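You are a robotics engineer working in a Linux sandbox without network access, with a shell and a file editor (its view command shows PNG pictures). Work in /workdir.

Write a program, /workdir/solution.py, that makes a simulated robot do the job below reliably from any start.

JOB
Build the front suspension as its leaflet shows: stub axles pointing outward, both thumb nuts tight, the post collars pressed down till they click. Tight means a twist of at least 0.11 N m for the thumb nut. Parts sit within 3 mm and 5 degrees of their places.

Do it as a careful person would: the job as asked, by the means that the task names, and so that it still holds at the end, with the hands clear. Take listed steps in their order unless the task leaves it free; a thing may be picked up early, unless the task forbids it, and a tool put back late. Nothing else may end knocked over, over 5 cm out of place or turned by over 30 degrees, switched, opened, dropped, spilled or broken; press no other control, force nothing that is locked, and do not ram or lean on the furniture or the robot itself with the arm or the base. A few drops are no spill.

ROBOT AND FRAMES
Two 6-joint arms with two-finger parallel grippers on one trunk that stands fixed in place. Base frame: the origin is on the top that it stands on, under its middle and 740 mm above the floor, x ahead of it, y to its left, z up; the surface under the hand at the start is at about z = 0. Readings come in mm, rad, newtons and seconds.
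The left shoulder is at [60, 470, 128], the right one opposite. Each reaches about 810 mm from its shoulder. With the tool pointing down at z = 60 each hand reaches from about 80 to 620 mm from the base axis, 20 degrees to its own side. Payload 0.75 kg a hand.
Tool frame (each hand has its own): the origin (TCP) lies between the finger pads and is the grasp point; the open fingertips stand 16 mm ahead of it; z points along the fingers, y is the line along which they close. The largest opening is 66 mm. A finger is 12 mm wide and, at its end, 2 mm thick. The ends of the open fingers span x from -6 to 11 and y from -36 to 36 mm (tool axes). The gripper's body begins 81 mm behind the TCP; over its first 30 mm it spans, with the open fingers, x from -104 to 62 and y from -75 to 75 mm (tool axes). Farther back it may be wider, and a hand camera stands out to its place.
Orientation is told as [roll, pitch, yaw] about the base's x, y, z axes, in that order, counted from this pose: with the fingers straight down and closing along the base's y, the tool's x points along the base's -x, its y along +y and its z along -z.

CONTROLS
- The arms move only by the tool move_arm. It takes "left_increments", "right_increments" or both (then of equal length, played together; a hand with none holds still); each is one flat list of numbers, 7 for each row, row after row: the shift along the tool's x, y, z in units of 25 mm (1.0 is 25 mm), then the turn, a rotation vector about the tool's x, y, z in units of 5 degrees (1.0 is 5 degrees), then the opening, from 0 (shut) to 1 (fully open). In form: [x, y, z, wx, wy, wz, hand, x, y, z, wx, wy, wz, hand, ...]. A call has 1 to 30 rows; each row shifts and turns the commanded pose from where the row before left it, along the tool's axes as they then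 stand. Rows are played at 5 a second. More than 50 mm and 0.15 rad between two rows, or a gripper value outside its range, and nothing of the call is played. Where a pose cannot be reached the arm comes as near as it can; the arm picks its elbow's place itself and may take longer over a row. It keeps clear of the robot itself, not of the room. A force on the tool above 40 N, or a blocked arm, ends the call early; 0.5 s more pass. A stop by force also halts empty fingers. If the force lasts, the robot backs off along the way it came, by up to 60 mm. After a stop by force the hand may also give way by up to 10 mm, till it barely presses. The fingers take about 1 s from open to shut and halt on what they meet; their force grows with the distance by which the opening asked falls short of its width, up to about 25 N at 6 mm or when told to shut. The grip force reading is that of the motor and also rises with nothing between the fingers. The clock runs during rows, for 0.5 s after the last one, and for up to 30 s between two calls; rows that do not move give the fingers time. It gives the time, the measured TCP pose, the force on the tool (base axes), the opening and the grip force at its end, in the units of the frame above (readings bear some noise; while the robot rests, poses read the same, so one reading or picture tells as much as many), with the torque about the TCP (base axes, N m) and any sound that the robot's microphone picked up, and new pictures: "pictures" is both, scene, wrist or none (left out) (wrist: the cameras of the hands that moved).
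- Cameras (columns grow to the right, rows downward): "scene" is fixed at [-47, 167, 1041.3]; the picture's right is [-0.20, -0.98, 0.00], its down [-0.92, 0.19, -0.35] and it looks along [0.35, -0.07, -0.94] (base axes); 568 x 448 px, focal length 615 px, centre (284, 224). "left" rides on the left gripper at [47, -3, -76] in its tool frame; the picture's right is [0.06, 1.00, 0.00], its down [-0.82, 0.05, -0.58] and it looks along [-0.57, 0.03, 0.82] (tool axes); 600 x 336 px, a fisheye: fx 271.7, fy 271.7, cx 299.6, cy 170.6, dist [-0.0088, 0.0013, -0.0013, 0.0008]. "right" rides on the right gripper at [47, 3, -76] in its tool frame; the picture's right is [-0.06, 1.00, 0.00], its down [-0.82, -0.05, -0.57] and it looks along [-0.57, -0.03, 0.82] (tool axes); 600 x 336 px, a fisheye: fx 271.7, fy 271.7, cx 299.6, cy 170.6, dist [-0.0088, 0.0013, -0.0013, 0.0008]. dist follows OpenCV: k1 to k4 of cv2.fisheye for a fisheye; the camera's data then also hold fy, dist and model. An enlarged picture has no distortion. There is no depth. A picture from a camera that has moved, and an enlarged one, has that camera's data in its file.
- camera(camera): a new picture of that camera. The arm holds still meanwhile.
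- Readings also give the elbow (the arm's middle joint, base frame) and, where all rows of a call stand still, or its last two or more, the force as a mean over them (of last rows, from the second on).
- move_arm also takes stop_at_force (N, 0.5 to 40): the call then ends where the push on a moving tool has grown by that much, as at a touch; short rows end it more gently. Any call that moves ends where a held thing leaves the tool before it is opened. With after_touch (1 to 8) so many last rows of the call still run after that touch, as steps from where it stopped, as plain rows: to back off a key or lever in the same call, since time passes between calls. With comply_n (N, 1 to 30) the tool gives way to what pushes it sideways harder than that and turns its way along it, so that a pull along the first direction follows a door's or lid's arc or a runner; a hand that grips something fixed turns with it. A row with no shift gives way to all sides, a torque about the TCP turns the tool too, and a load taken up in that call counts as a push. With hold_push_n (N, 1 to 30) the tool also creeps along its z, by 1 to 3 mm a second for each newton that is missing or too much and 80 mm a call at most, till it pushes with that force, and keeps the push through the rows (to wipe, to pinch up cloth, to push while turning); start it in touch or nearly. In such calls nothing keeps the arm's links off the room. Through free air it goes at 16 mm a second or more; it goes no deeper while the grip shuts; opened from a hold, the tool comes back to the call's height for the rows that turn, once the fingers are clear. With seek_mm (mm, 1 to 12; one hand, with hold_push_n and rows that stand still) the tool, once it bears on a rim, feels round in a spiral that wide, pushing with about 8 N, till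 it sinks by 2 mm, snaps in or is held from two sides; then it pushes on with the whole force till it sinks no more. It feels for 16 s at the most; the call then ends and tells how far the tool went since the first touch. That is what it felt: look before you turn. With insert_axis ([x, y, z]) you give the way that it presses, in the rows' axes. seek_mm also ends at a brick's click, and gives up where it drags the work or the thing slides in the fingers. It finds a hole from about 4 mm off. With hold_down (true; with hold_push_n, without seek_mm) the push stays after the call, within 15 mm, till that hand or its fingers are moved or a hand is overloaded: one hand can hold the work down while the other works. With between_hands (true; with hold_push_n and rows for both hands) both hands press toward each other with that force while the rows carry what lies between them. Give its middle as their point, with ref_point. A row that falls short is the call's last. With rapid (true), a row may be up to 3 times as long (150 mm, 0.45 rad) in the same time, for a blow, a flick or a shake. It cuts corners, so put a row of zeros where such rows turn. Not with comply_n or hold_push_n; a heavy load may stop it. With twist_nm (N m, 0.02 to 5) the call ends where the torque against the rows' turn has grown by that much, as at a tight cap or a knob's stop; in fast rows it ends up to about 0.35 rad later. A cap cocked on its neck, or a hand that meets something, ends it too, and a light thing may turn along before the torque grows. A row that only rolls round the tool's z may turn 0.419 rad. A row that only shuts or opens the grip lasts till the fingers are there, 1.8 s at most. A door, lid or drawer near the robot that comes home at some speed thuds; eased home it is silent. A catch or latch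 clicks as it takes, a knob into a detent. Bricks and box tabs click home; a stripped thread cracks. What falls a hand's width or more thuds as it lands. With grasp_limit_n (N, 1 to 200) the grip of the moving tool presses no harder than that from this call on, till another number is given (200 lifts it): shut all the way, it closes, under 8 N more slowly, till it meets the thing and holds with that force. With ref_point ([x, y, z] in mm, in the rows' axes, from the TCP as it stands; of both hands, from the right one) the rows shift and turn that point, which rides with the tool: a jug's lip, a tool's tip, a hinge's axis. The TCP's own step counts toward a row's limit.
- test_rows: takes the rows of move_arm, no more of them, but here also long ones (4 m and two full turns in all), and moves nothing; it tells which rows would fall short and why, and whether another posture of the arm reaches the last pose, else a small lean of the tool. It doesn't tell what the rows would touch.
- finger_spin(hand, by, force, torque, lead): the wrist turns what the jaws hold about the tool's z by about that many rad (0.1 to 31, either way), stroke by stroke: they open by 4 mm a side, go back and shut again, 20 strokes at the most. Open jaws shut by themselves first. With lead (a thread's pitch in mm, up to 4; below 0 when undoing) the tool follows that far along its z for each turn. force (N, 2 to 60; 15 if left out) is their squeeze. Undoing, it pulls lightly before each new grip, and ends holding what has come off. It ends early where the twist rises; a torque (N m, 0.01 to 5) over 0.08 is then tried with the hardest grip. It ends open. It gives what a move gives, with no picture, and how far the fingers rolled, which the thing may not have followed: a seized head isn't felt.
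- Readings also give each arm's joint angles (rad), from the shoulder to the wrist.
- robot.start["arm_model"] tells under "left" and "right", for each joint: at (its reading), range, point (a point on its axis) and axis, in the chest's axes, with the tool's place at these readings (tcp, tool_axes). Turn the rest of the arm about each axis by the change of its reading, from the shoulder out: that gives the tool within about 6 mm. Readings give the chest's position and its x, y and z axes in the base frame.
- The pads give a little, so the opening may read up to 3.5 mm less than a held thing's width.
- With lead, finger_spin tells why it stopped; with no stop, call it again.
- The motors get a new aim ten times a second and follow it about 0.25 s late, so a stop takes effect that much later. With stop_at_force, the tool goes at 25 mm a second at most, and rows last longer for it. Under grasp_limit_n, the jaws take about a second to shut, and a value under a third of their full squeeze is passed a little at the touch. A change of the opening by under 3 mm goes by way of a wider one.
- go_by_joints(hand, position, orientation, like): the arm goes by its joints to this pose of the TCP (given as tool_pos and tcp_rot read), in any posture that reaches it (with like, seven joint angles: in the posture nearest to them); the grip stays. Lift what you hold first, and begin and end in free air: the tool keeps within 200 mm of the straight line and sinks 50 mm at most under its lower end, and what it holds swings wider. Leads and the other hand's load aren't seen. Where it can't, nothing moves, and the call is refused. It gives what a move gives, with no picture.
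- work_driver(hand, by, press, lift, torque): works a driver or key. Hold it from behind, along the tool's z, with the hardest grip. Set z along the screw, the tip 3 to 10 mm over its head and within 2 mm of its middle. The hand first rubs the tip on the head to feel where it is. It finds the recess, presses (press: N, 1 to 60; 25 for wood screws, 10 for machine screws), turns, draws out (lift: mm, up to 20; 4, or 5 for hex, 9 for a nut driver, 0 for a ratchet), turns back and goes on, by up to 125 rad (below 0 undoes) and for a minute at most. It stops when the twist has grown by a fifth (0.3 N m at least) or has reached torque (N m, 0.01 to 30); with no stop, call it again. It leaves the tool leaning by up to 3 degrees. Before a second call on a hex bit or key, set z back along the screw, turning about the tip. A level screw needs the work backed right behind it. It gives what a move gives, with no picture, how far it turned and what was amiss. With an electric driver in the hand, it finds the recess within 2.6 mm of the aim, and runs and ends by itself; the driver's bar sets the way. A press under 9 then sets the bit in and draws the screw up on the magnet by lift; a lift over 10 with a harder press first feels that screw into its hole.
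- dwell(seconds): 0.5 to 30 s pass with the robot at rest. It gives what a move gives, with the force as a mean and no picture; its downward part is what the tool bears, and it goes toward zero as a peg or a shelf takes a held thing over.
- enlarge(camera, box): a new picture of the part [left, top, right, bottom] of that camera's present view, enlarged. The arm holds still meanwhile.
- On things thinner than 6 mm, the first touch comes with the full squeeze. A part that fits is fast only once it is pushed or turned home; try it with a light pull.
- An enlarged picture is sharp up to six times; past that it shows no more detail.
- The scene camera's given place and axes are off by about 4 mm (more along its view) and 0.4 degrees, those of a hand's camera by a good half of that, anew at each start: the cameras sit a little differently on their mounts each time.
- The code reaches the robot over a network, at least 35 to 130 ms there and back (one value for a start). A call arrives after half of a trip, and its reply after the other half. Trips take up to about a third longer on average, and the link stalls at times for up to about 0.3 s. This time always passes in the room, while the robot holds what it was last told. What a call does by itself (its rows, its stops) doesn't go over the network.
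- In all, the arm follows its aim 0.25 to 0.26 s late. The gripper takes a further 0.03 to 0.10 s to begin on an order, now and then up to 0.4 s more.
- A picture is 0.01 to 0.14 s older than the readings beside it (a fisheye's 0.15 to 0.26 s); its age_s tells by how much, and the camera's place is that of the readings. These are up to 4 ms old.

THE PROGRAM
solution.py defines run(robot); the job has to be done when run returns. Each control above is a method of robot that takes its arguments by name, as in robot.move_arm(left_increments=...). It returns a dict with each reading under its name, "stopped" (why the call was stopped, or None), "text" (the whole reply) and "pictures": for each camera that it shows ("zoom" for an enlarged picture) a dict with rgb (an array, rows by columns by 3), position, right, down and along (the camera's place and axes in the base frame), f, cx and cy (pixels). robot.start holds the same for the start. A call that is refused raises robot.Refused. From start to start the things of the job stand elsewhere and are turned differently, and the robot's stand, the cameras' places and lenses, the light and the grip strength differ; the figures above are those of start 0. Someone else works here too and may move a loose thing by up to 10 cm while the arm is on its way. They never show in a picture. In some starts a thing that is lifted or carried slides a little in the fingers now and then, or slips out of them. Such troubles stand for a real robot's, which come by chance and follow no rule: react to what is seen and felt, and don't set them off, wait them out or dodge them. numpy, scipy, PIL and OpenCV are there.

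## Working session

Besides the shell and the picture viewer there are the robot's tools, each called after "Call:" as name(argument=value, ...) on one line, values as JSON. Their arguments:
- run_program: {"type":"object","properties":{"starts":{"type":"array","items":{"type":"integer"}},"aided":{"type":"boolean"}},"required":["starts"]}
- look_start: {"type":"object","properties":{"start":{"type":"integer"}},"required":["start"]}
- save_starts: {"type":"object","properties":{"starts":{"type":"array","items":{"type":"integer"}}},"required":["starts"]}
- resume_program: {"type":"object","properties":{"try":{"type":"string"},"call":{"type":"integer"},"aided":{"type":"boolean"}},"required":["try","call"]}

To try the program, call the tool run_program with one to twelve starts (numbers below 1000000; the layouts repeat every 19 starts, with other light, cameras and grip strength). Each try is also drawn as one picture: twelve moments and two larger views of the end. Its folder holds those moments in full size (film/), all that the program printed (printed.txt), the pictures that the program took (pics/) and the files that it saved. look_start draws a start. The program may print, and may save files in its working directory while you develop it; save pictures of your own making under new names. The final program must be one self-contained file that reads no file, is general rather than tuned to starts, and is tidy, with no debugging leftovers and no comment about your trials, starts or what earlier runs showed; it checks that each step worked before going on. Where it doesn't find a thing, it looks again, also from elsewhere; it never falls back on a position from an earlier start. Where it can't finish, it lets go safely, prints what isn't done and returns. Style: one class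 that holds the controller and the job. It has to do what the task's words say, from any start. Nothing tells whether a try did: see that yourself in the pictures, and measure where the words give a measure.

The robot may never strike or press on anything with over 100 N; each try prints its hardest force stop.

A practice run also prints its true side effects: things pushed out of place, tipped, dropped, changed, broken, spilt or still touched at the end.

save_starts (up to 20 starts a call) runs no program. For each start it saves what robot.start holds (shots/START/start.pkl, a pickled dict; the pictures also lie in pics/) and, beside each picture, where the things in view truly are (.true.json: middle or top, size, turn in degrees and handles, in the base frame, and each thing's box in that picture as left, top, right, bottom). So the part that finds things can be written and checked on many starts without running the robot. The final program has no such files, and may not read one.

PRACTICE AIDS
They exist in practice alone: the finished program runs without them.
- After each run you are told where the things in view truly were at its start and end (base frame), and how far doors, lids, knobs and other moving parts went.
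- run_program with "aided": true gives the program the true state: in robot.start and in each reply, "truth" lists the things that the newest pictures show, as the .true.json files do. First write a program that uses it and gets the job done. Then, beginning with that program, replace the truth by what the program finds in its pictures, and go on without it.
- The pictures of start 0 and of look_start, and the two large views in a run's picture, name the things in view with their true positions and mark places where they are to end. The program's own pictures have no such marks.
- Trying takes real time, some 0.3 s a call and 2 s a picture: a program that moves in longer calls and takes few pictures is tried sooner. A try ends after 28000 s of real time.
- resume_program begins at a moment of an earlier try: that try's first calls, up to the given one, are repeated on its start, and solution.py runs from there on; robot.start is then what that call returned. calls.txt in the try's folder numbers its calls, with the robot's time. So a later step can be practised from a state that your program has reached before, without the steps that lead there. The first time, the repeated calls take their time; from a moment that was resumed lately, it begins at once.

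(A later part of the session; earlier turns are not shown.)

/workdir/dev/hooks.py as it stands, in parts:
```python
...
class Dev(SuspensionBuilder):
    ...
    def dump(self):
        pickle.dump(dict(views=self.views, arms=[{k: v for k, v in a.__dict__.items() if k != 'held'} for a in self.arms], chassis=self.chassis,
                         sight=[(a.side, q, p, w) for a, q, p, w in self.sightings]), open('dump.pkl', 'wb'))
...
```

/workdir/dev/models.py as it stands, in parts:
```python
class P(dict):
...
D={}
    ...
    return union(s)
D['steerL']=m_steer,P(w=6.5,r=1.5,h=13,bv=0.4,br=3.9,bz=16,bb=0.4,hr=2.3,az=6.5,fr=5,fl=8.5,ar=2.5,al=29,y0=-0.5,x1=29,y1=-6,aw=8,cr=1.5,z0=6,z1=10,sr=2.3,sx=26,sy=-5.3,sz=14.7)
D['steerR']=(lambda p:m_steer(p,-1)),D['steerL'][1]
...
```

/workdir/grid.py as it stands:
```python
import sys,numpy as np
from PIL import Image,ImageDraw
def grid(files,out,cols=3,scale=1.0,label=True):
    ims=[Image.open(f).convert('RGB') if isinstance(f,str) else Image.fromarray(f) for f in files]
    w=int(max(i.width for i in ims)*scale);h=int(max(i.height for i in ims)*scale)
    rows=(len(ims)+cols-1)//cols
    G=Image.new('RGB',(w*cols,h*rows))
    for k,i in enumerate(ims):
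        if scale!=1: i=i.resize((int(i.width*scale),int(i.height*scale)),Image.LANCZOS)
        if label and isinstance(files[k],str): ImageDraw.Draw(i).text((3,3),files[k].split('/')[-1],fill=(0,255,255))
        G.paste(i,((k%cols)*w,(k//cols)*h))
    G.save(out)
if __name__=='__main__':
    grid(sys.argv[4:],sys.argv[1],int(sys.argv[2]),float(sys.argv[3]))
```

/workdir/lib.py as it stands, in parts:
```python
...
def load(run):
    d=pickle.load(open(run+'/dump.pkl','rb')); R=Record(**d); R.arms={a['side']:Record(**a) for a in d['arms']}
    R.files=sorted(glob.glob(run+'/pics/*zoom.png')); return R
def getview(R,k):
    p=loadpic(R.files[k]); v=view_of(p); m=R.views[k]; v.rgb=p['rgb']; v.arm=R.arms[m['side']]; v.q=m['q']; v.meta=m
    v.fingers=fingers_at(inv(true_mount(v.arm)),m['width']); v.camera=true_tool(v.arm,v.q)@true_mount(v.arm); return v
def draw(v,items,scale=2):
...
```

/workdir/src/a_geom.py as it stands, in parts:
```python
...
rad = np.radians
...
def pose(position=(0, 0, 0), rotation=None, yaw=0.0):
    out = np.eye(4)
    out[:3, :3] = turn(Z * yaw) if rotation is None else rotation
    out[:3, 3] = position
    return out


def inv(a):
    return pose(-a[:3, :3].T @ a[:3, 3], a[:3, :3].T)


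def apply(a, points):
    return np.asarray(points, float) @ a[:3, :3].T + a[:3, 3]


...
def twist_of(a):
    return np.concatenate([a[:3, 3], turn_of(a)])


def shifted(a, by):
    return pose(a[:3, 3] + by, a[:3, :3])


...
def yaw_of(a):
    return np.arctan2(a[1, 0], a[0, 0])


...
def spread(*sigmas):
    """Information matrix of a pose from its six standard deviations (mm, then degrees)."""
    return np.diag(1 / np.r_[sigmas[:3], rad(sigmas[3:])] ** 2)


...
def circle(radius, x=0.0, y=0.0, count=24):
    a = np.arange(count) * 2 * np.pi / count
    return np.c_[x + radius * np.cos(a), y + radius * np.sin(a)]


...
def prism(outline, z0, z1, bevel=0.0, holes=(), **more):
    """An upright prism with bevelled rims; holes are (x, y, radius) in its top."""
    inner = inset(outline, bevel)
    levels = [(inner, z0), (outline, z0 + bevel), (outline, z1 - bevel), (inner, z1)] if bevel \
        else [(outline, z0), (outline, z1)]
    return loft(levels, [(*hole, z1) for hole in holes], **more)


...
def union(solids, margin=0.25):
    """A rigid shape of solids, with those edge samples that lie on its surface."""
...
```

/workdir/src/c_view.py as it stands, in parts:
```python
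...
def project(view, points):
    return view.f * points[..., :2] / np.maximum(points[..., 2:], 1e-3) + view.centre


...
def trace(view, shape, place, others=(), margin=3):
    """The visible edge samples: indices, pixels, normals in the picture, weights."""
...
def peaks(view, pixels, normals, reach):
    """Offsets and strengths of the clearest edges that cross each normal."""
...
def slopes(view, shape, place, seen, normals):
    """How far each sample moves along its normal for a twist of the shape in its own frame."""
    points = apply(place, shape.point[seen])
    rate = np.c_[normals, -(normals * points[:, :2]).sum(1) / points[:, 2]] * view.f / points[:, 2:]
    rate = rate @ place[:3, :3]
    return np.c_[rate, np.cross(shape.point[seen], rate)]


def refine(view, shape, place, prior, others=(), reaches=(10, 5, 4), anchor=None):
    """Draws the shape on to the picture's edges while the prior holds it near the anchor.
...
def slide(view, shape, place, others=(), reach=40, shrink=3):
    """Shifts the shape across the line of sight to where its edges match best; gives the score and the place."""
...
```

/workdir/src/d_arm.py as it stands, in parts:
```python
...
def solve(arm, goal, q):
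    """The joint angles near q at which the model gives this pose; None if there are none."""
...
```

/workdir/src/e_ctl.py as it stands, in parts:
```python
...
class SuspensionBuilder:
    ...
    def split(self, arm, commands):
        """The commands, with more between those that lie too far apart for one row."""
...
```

View /workdir/runs/012_start5/film.png

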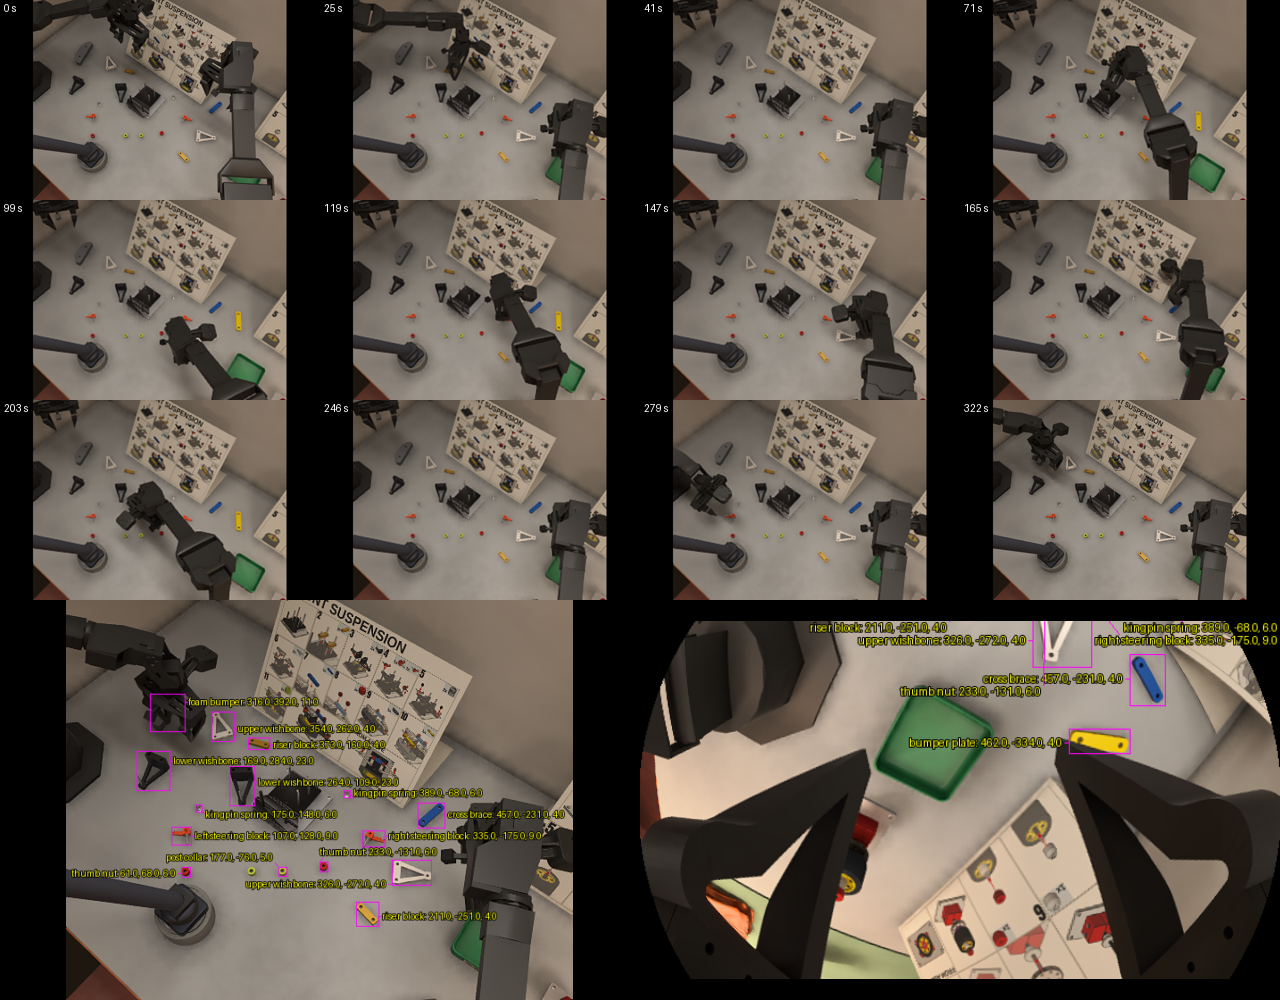

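```bash
cd /workdir; cat > fitp.py <<'EOF'
from lib import *
exec(open('dev/models.py').read())
def on_table(cam,place):
    w=cam@place; eye,spot=cam[:3,3],w[:3,3]
    return inv(cam)@shifted(w,(eye-spot)*spot[2]/(spot[2]-eye[2]))
TAB=spread(20,20,.5,.25,.25,20)
def locate(v,sh,pos,yaws):
    back=inv(v.camera); c=[]
    for y in yaws:
        p=pose(pos,yaw=y); p=shifted(p,-p[:3,:3]@(sh.middle*[1,1,0]))
        c.append(slide(v,sh,back@p,v.fingers,150,4))
    c.sort(key=lambda a:-a[0])
    return max((refine(v,sh,on_table(v.camera,p),TAB,v.fingers,(24,16,10,7,5)) for s,p in c[:3]),key=lambda f:f.quality)
def shapefit(name,obs,free,p=None,iters=5,prior_sd=1.0,sigs=(4,2.5,1.5,1.2,1.0)):
    mk,p0=D[name]; p=P(p or p0); keys=free; base=P(p)
    for it in range(iters):
        shs={};dsh={}
        for o in obs:
            m=o.get('mk',mk)
            if m not in shs:
                shs[m]=m(p); dsh[m]=[]
                for k in keys:
                    for h in (1e-4,-1e-4,1e-5,-1e-5,1e-6):
                        s2=m(P(p,**{k:p[k]+h}))
                        if len(s2.point)==len(shs[m].point) and abs(s2.point-shs[m].point).max()<50*abs(h): break
                    else: print('unstable',k); s2=shs[m]
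                    dsh[m].append((s2.point-shs[m].point)/h)
        n=len(keys);H=np.eye(n)/prior_sd**2;g=-np.array([p[k]-base[k] for k in keys])/prior_sd**2;Q=[]
        for o in obs:
            m=o.get('mk',mk);sh=shs[m];v=o['v'];sig=sigs[min(it,len(sigs)-1)]*o.get('s',1)
            w=v.camera@o['pl']; anchor=inv(v.camera)@pose(w[:3,3]*[1,1,0],yaw=yaw_of(w))
            f=refine(v,sh,o['pl'],TAB,v.fingers,(int(2.5*sig)+3,5),anchor=anchor);o['pl']=f.place;Q.append(f.quality)
            seen,px,nr,w=trace(v,sh,f.place,v.fingers);off,st=peaks(v,px,nr,int(3*sig)+2)
            b=st*np.exp(-0.5*(off/sig)**2);t=b.sum(1);r=(b*off).sum(1)/(t+1e-9);tr=w*t/(t+0.25)/sig**2
            Jp=slopes(v,sh,f.place,seen,nr);Js=np.array([(Jp[:,:3]*d[seen]).sum(1) for d in dsh[m]]).T
            A=Jp.T@(Jp*tr[:,None])+TAB;B=Jp.T@(Js*tr[:,None]);Ai=np.linalg.inv(A)
            H+=Js.T@(Js*tr[:,None])-B.T@Ai@B; g+=Js.T@(tr*r)-B.T@Ai@(Jp.T@(tr*r)-TAB@twist_of(inv(anchor)@f.place))
        d=np.linalg.solve(H,g)
        for k,x in zip(keys,d):p[k]+=x
    sd=np.sqrt(np.diag(np.linalg.inv(H)))
    print(name,'Q',np.round(Q,2),'z',np.array([(o['v'].camera@o['pl'])[2,3] for o in obs]));print('  ',', '.join(f'{k}={p[k]:.2f}(±{s:.2f})' for k,s in zip(keys,sd)))
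    return p
def observations(name):
    f=f'tmp/obs_{name}.pkl'; old=pickle.load(open(f,'rb')) if os.path.exists(f) else None; out=[]
    for run in ('runs/012_start0','runs/012_start5'):
        R=load(run)
        for k,m in enumerate(R.views):
            if isinstance(m['tag'],tuple) and m['tag'][0]==name:
                v=getview(R,k); sh=D[name][0](D[name][1])
                yaws=[0] if name in('nut','collar','spring') else yaw_of(m['tag'][1])+rad(np.arange(0,360,90 if name[:5]!='steer' else 10))
                out.append(dict(v=v,mk=D[name][0],pl=old[len(out)] if old else locate(v,sh,m['tag'][1][:3,3],yaws).place))
    pickle.dump([o['pl'] for o in out],open(f,'wb')); return out
def show(obs,p,out,cols=3,scale=1,pick=None):
    from grid import grid
    grid([draw(o['v'],[(o['mk'](p),o['pl'],o['v'].fingers)],scale) for o in (obs if pick is None else [obs[i] for i in pick])],out,cols)
if __name__=='__main__':
    ims=[]
    for name,free in (('riser','l w r h bv hr hx'),('brace','l w r h bv hr hx'),('plate','l w r h bv hr hx'),('collar','r h bv hr'),('nut','r z0 h hr'),('spring','r h hr'),
        ('upper','l w r h hr hx e e0 e1 k er kr a0 a1 aw az1'),('lower','l w r h hr hx e e0 e1 k er eh kr a0 a1 aw az1 kz'),('foam','x0 y0 x1 y1 x2 y2 r0 r1 r2 h hr'),('steerL','w r h br bz hr az fr fl ar al y0 x1 y1 aw z0 z1 sr sx sy sz')):
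        obs=observations(name)+(observations('steerR') if name=='steerL' else [])
        p=shapefit(name,obs,free.split(),iters=7); pickle.dump(dict(p),open(f'tmp/p_{name}.pkl','wb'))
        o=obs[1]; ims.append(draw(o['v'],[(o['mk'](p),o['pl'],o['v'].fingers)],1))
    from grid import grid; grid(ims,'tmp/g.png',4,0.8)
EOF
export OMP_NUM_THREADS=1 OPENBLAS_NUM_THREADS=1; time python fitp.py
```

```text
riser Q [0.68 0.83 0.78 0.68 0.66 0.92 0.76 0.66 0.75] z [ 0.42  0.34 -0.07  0.06  0.13 -0.   -0.08 -0.18 -0.3 ]
   l=22.91(±0.03), w=7.00(±0.01), r=1.79(±0.03), h=8.19(±0.03), bv=0.50(±0.01), hr=2.86(±0.01), hx=15.87(±0.02)
brace Q [0.78 0.92 0.91 0.84 0.88 0.85 0.89] z [ 0.32 -0.38  0.21 -0.3  -0.02 -0.23 -0.18]
   l=33.06(±0.05), w=8.03(±0.01), r=5.29(±0.04), h=7.11(±0.04), bv=-0.01(±0.01), hr=2.91(±0.01), hx=24.08(±0.04)
plate Q [0.96 0.94 0.96 0.94 0.95 0.89 0.94 0.93] z [-0.17 -0.12  0.19 -0.06 -0.12  0.27 -0.19 -0.07]
   l=42.07(±0.05), w=10.03(±0.02), r=7.02(±0.04), h=6.93(±0.04), bv=-0.00(±0.01), hr=3.88(±0.01), hx=30.08(±0.04)
collar Q [0.72 0.74 0.72 0.69 0.75 0.72 0.65 0.71] z [ 0.15  0.07  0.32  0.03 -0.1  -0.07 -0.28 -0.02]
   r=7.51(±0.01), h=9.96(±0.03), bv=0.51(±0.01), hr=3.79(±0.01)
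nut Q [0.34 0.33 0.31 0.31 0.27 0.4  0.33 0.37] z [-0.13  0.4   0.24  0.18  0.21  0.26  0.09  0.28]
   r=7.75(±0.04), z0=1.83(±0.71), h=10.57(±0.67), hr=2.88(±0.02)
spring Q [0.68 0.46 0.49 0.61 0.43 0.53 0.47 0.53] z [ 0.16 -0.23  0.27 -0.33 -0.15  0.03  0.26  0.07]
   r=5.96(±0.01), h=10.43(±0.04), hr=4.52(±0.01)
upper Q [0.56 0.56 0.57 0.63 0.62 0.61 0.65 0.63] z [-0.19 -0.14  0.07  0.06 -0.34  0.01 -0.16  0.03]
   l=23.13(±0.03), w=7.04(±0.01), r=1.95(±0.06), h=7.87(±0.04), hr=2.83(±0.01), hx=15.98(±0.02), e=8.10(±0.02), e0=6.40(±0.11), e1=7.10(±0.03), k=57.93(±0.06), er=3.70(±0.07), kr=2.58(±0.02), a0=18.85(±0.02), a1=3.25(±0.02), aw=7.38(±0.01), az1=8.15(±0.03)
lower Q [0.66 0.65 0.65 0.64 0.63 0.67 0.62 0.68] z [-0.14 -0.05  0.29  0.1   0.   -0.16 -0.18 -0.08]
   l=23.05(±0.03), w=7.01(±0.01), r=2.06(±0.05), h=34.69(±0.07), hr=3.12(±0.01), hx=16.00(±0.03), e=8.01(±0.02), e0=6.71(±0.06), e1=6.99(±0.04), k=58.12(±0.06), er=3.69(±0.08), eh=8.01(±0.07), kr=1.96(±0.01), a0=18.77(±0.03), a1=3.40(±0.03), aw=7.23(±0.02), az1=7.80(±0.05), kz=44.97(±0.10)
foam Q [0.73 0.71 0.65 0.73 0.76 0.71 0.69 0.66] z [ 0.04  0.28  0.19  0.12 -0.12 -0.11  0.03  0.  ]
   x0=-24.06(±0.04), y0=33.76(±0.09), x1=-4.37(±0.11), y1=61.95(±0.14), x2=18.28(±0.03), y2=64.37(±0.13), r0=21.65(±0.61), r1=17.49(±0.42), r2=7.42(±0.10), h=21.61(±0.10), hr=3.85(±0.02)
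steerL Q [0.34 0.24 0.31 0.27 0.39 0.37 0.23 0.33 0.4  0.23 0.18 0.26 0.57 0.27 0.25 0.38] z [ 0.13 -0.07 -0.26 -0.24 -0.25  0.77  0.24 -0.36  0.26  0.61 -0.13 -0.07  0.43 -0.46  0.75  0.42]
   w=6.74(±0.01), r=1.03(±0.03), h=13.92(±0.05), br=3.84(±0.01), bz=16.13(±0.05), hr=2.30(±0.01), az=6.71(±0.05), fr=4.53(±0.03), fl=8.36(±0.02), ar=2.47(±0.01), al=28.89(±0.04), y0=0.14(±0.02), x1=28.35(±0.03), y1=-6.27(±0.02), aw=7.82(±0.01), z0=3.98(±0.07), z1=8.52(±0.06), sr=2.32(±0.04), sx=25.94(±0.06), sy=-5.49(±0.05), sz=14.05(±0.13)
real	0m37.035s
user	0m35.312s
sys	0m1.689s
```

View /workdir/tmp/g.png

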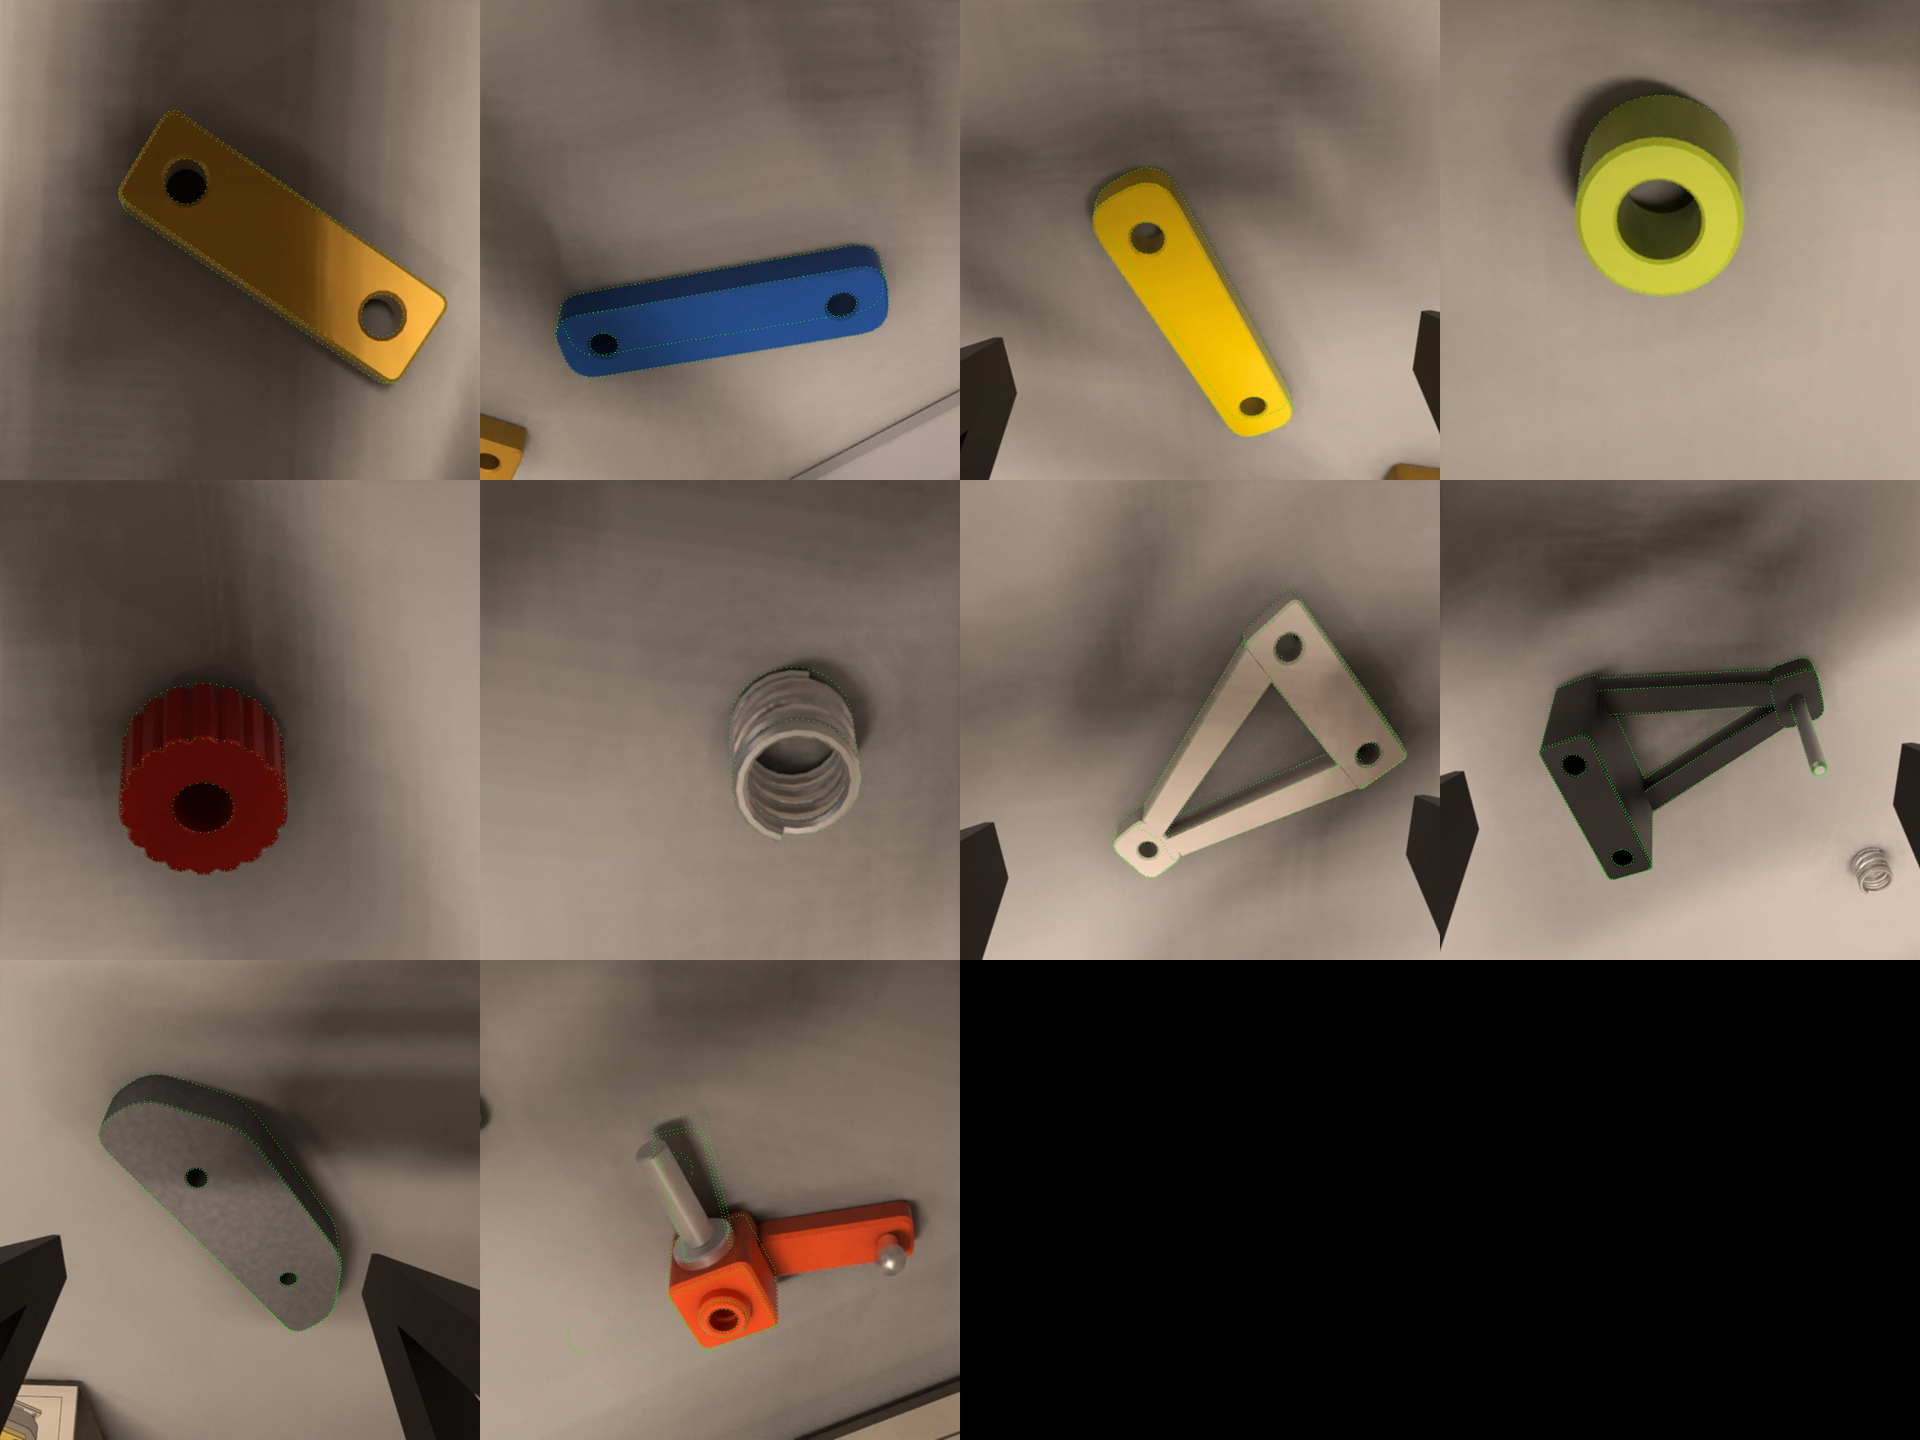

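```bash
cd /workdir; rm tmp/obs_steer*; sed -i "s/else 10))/else 4))/; s/v.fingers,150,4))/v.fingers,150,8))/; s/for s,p in c\[:3\]/for s,p in c[:5]/" fitp.py; cat > fitp2.py <<'EOF'
from fitp import *
from grid import grid
ims=[]
for name,free,ini,pk in (('brace','l w r h hr hx',dict(bv=.4),1),('plate','l w r h hr hx',dict(bv=.4),2),('steerL','w r h br bz hr az fr fl ar al y0 x1 y1 aw z0 z1 sr sx sy sz',{},1)):
    obs=observations(name)+(observations('steerR') if name=='steerL' else [])
    p=shapefit(name,obs,free.split(),P(D[name][1],**ini),iters=8); pickle.dump(dict(p),open(f'tmp/p_{name}.pkl','wb'))
    for k in ([pk] if name!='steerL' else [1,3,9,10]):
        o=obs[k]; ims.append(draw(o['v'],[(o['mk'](p),o['pl'],o['v'].fingers)],1))
grid(ims,'tmp/g.png',3,1)
EOF
export OMP_NUM_THREADS=1 OPENBLAS_NUM_THREADS=1; time python fitp2.py
```

```text
brace Q [0.57 0.69 0.84 0.64 0.68 0.76 0.76] z [ 0.29 -0.4   0.14 -0.15 -0.02 -0.14  0.  ]
   l=33.01(±0.05), w=8.01(±0.01), r=5.29(±0.04), h=8.07(±0.04), hr=3.29(±0.01), hx=24.04(±0.04)
plate Q [0.79 0.73 0.84 0.77 0.85 0.69 0.82 0.71] z [-0.21 -0.17  0.14  0.04 -0.2   0.19 -0.18  0.01]
   l=42.05(±0.05), w=10.09(±0.01), r=7.11(±0.04), h=7.61(±0.04), hr=3.90(±0.01), hx=29.98(±0.04)
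steerL Q [0.3  0.28 0.27 0.26 0.35 0.35 0.28 0.28 0.37 0.25 0.29 0.31 0.56 0.22 0.21 0.38] z [-0.1  -0.01  0.    0.14 -0.59  0.01 -0.18 -0.2  -0.02  0.14  0.38  0.26  0.35 -0.31 -0.11  0.23]
   w=6.75(±0.01), r=0.85(±0.04), h=13.18(±0.05), br=3.87(±0.01), bz=15.46(±0.05), hr=2.29(±0.01), az=6.40(±0.05), fr=4.84(±0.02), fl=8.39(±0.02), ar=2.52(±0.01), al=29.25(±0.04), y0=0.09(±0.01), x1=28.78(±0.03), y1=-6.36(±0.02), aw=7.80(±0.01), z0=3.78(±0.06), z1=8.50(±0.06), sr=2.45(±0.03), sx=26.26(±0.05), sy=-5.57(±0.05), sz=13.97(±0.12)
real	0m21.685s
user	0m20.418s
sys	0m1.256s
```

View /workdir/tmp/g.png

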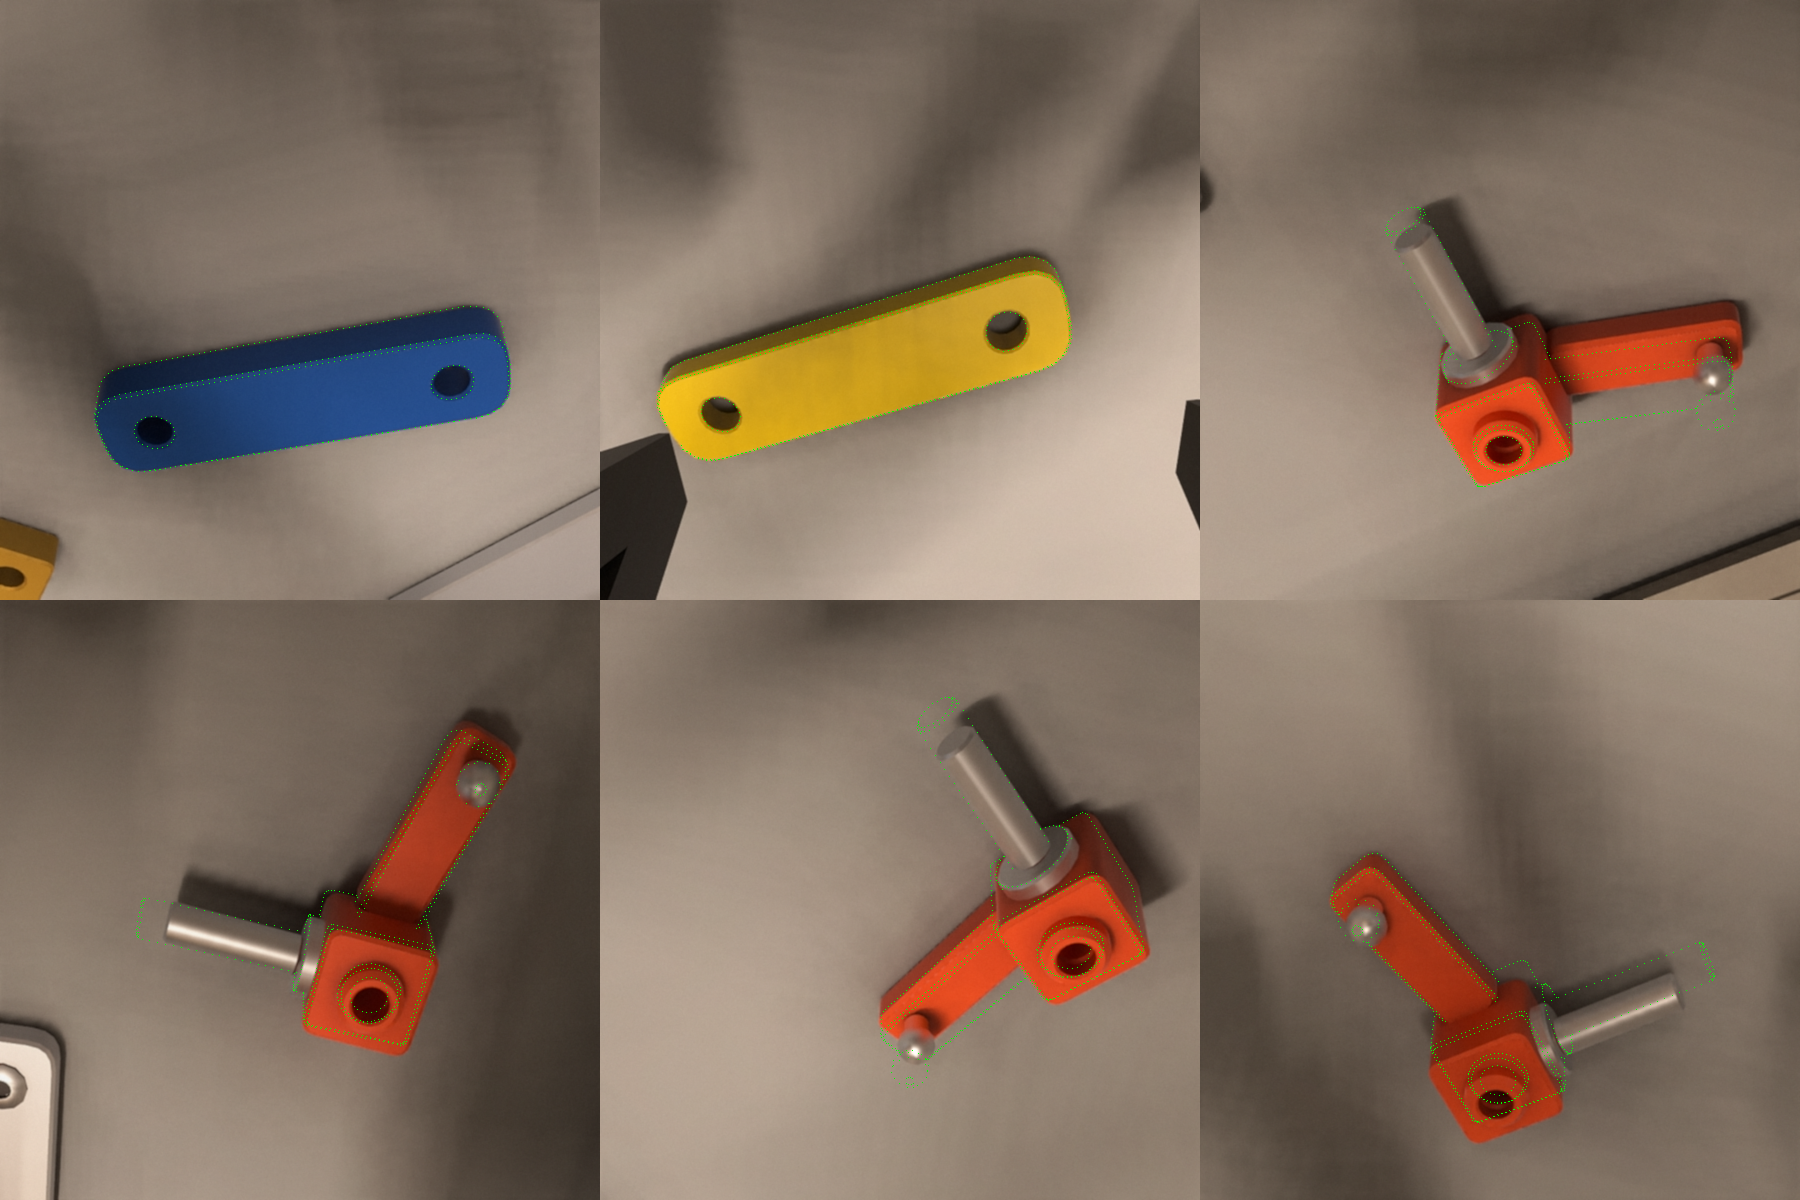

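```bash
cd /workdir; rm tmp/obs_steer*; python - <<'EOF'
p='dev/models.py'; s=open(p).read()
a=s.index("D['steerL']="); b=s.index("\n",a)
s=s[:a]+"D['steerL']=m_steer,P(w=6.9,r=1.5,h=14,bv=0.4,br=3.9,bz=17,bb=0.4,hr=2.3,az=7,fr=5,fl=9,ar=2.5,al=27,y0=-0.3,x1=28.5,y1=-6.8,aw=8,cr=1.5,z0=0.2,z1=5,sr=2.4,sx=26,sy=-6,sz=10.5)"+s[b:]
open(p,'w').write(s)
EOF
cat > fitp2.py <<'EOF'
from fitp import *
from grid import grid
ims=[]
for name,free,ini,pk in (('steerL','w r h br bz hr az fr fl ar al y0 x1 y1 aw z0 z1 sr sx sy sz',{},1),):
    obs=observations(name)+(observations('steerR') if name=='steerL' else [])
    p=shapefit(name,obs,free.split(),P(D[name][1],**ini),iters=10,sigs=(6,5,4,3,2.5,2,1.5,1.2)); pickle.dump(dict(p),open(f'tmp/p_{name}.pkl','wb'))
    for k in ([pk] if name!='steerL' else [1,3,9,10,5,14]):
        o=obs[k]; ims.append(draw(o['v'],[(o['mk'](p),o['pl'],o['v'].fingers)],1))
grid(ims,'tmp/g.png',3,1)
EOF
export OMP_NUM_THREADS=1 OPENBLAS_NUM_THREADS=1; time python fitp2.py
```

```text
steerL Q [0.57 0.6  0.56 0.57 0.65 0.63 0.63 0.6  0.65 0.63 0.59 0.59 0.67 0.47 0.59 0.62] z [ 0.37  0.48  0.41  0.74 -0.29 -0.29 -0.29 -0.17  0.09  0.1   0.07  0.38 -0.22 -0.01 -0.22 -0.16]
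   w=7.01(±0.01), r=1.80(±0.03), h=14.00(±0.04), br=3.59(±0.01), bz=16.70(±0.04), hr=2.29(±0.01), az=6.84(±0.04), fr=4.85(±0.02), fl=8.93(±0.02), ar=2.50(±0.01), al=26.00(±0.03), y0=0.77(±0.01), x1=29.98(±0.03), y1=-5.98(±0.02), aw=7.97(±0.01), z0=-0.08(±0.05), z1=4.95(±0.04), sr=2.56(±0.02), sx=26.04(±0.04), sy=-5.00(±0.03), sz=9.59(±0.07)
real	0m19.892s
user	0m19.005s
sys	0m0.872s
```

View /workdir/tmp/g.png

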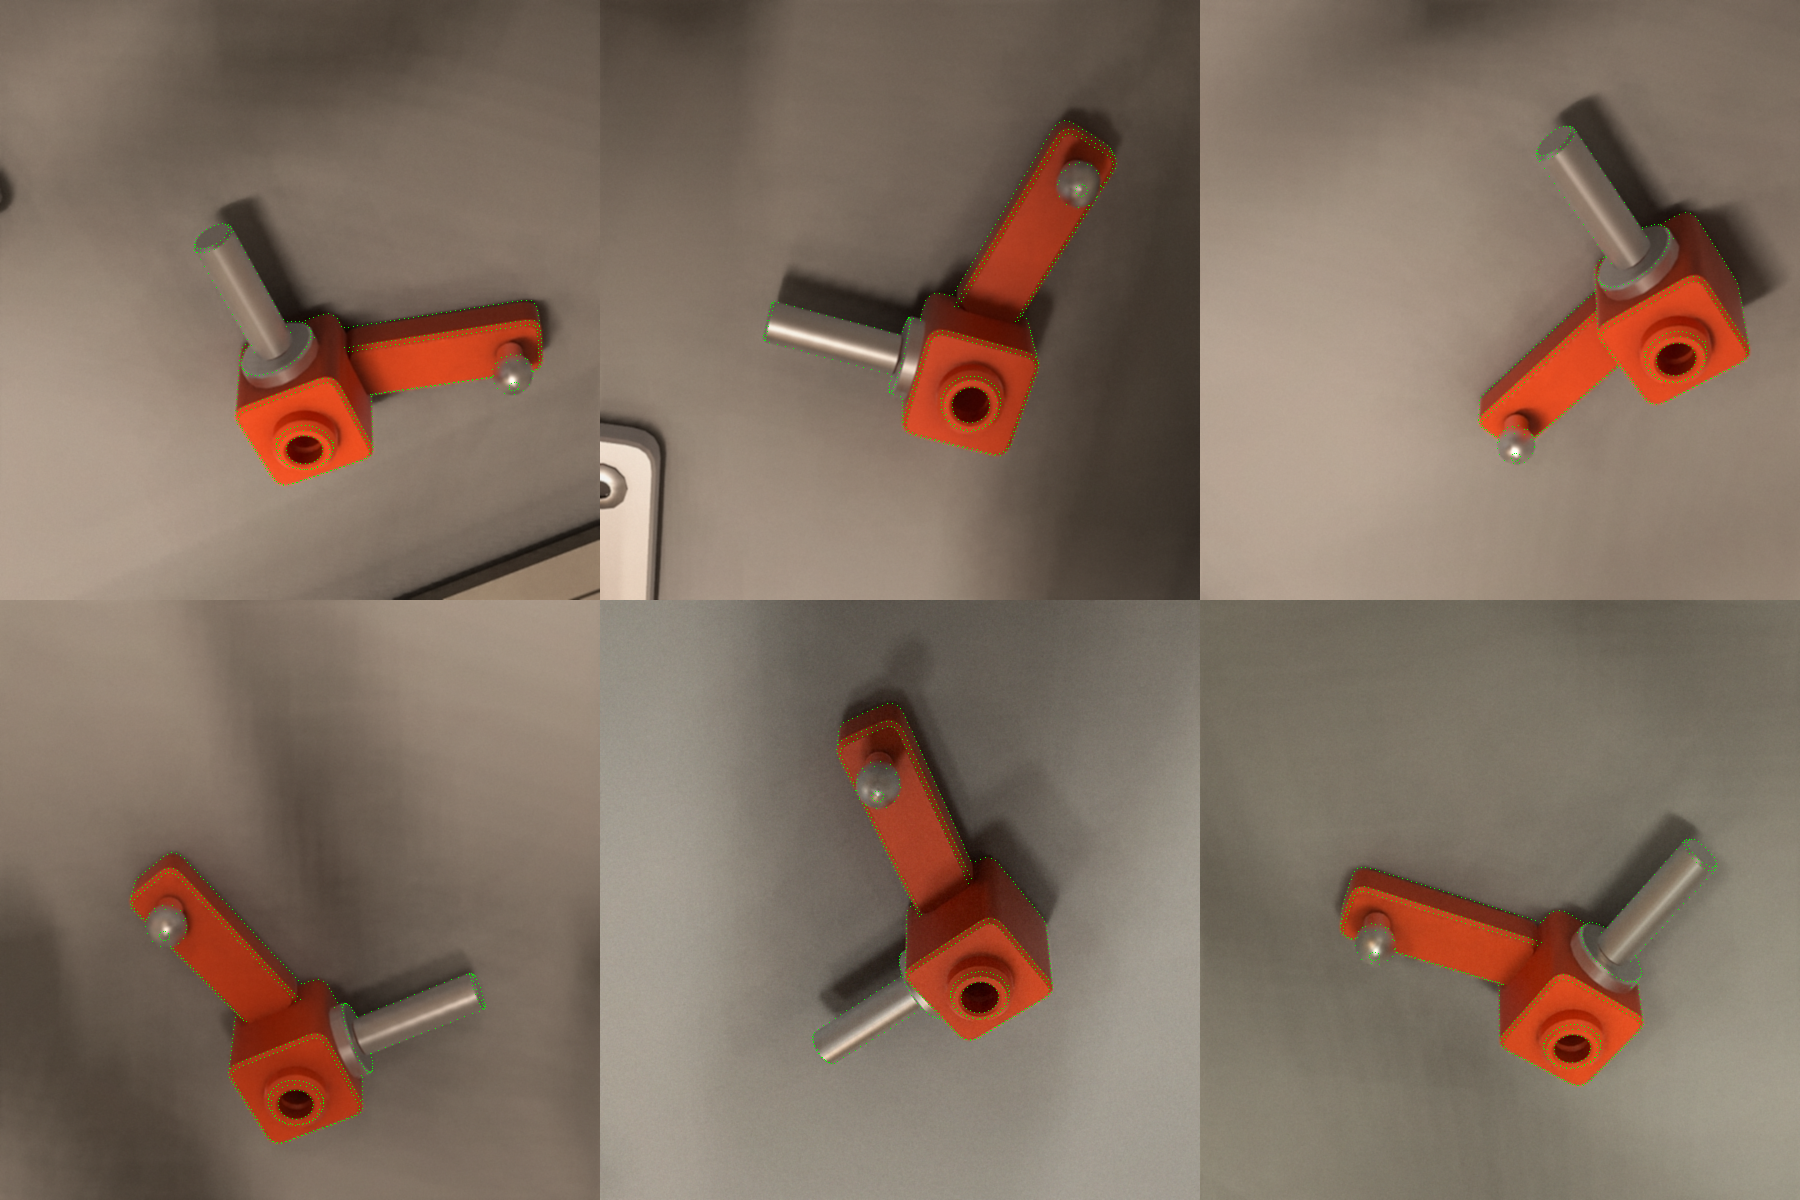

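```bash
cd /workdir; cat > fitf.py <<'EOF'
from fitp import *
from grid import grid
V=[]
for run in ('runs/012_start0','runs/012_start5'):
    R=load(run)
    V+=[getview(R,k) for k,m in enumerate(R.views) if m['tag']=='fingers']
if __name__=='__main__':
    grid([draw(V[k],V[k].fingers,1) for k in (0,2,3,7,8,9)],'tmp/g.png',3,1)
EOF
python fitf.py
```

```text
(no output)
```

View /workdir/tmp/g.png

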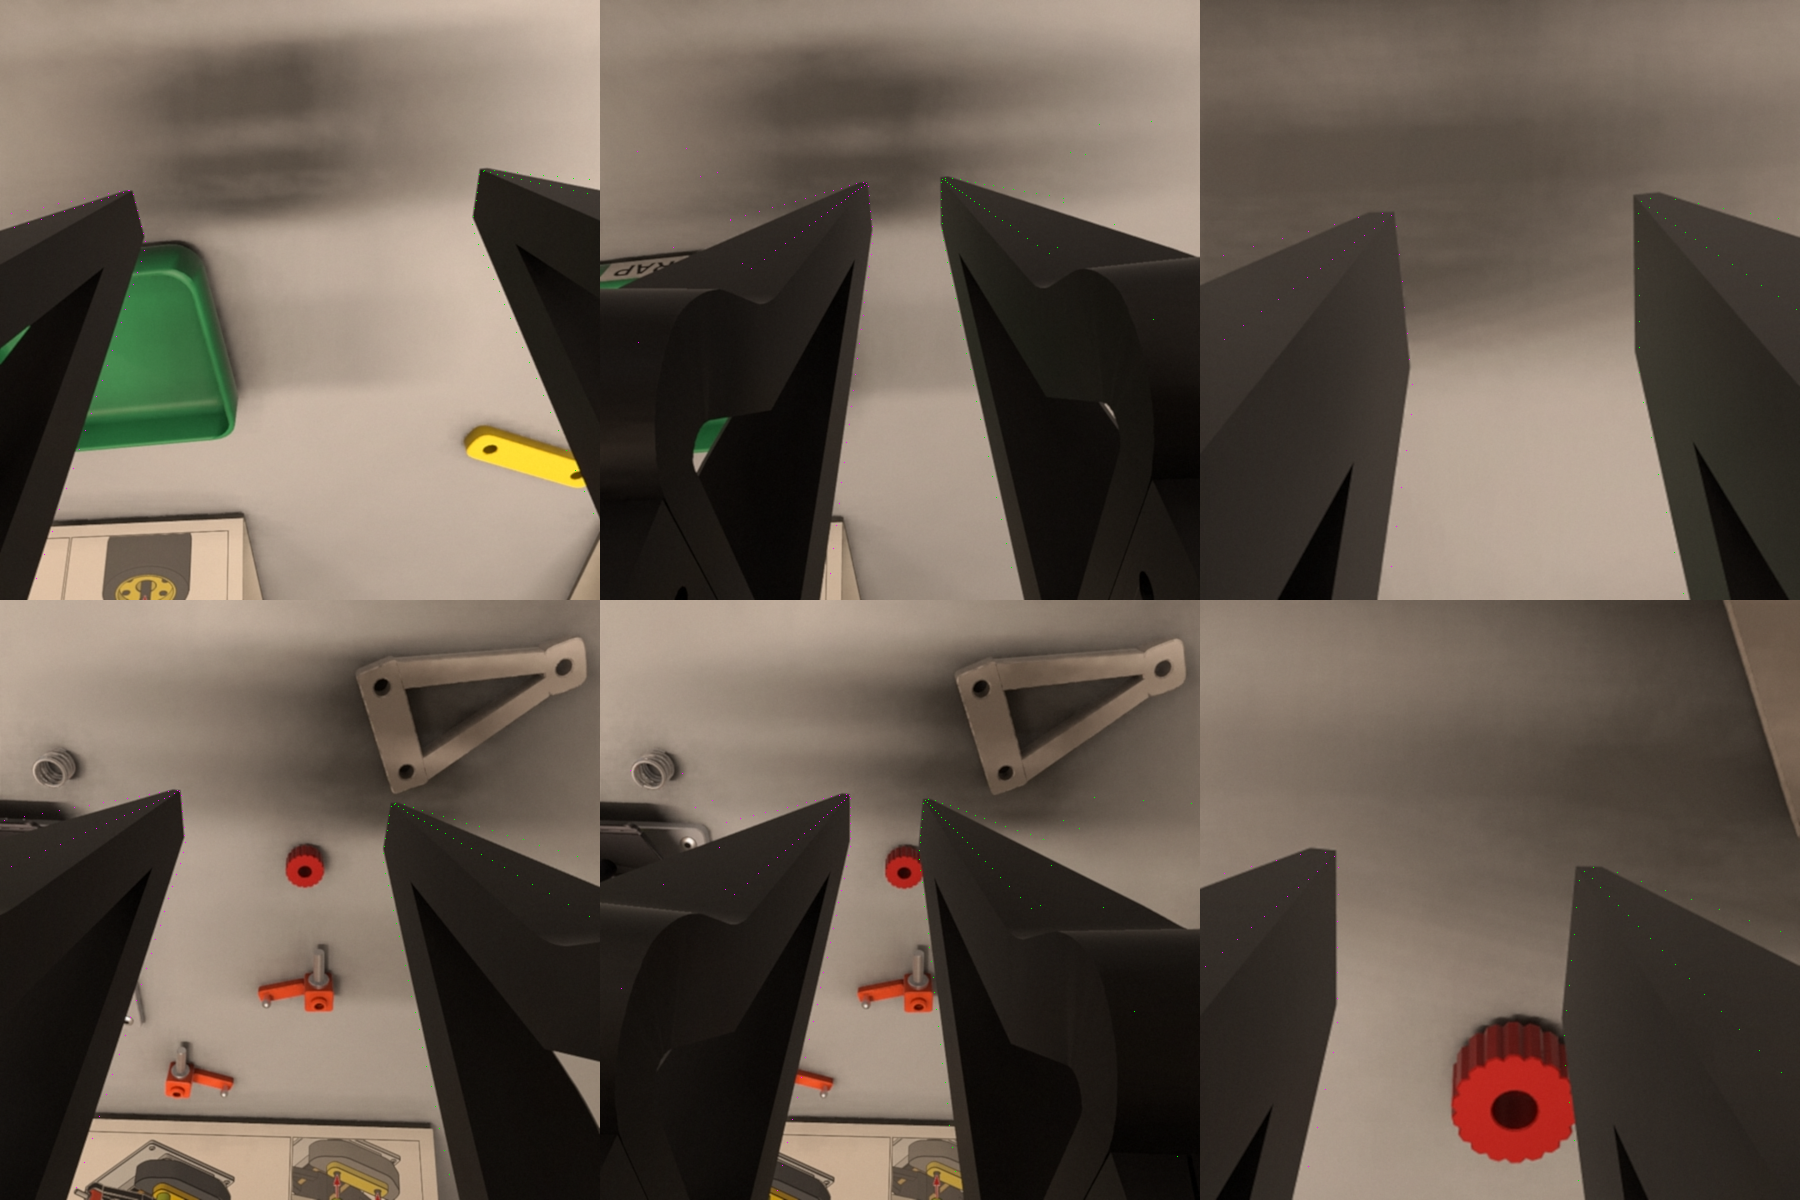

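```bash
cd /workdir; cat > fitp2.py <<'EOF'
from fitp import *
from grid import grid
def m_nut(p):
    return union([prism(circle(p.r,count=36),p.z0,p.h,0,[(0,0,p.hr)],gap=1.0)])
ims=[]
for name in ('nut','spring','collar','riser'):
    obs=observations(name)
    for k in (0,2,5):
        o=obs[k]; v=o['v']; c=project(v,apply(o['pl'],(0 if name!='riser' else 16,0,6))).astype(int); c=np.clip(c,140,460)
        ims.append(cv2.resize(v.rgb[c[1]-140:c[1]+140,c[0]-140:c[0]+140],None,fx=1.6,fy=1.6,interpolation=cv2.INTER_CUBIC))
ims=[(255*(i/255.)**0.7).astype(np.uint8) for i in ims]
grid(ims,'tmp/g.png',4,1)
EOF
python fitp2.py; head -30 runs/012_start0/calls.txt | cut -c1-150
```

```text
1 2.5 s move_arm
2 5.5 s move_arm
3 5.6 s enlarge
4 9.3 s move_arm
5 15.6 s move_arm
6 15.7 s enlarge
7 19.6 s move_arm
8 19.7 s enlarge
9 25.9 s move_arm
10 26.2 s enlarge
11 30.6 s move_arm
12 30.7 s enlarge
13 35.6 s move_arm
14 35.7 s enlarge
15 39.4 s move_arm
16 39.5 s enlarge
17 46.6 s move_arm
18 50.9 s move_arm
19 51.0 s enlarge
20 58.2 s move_arm
21 62.6 s move_arm
22 62.7 s enlarge
23 66.5 s move_arm
24 66.6 s enlarge
25 72.7 s move_arm
26 72.8 s enlarge
27 77.2 s move_arm
28 77.2 s enlarge
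29 81.0 s move_arm
30 81.1 s enlarge
```

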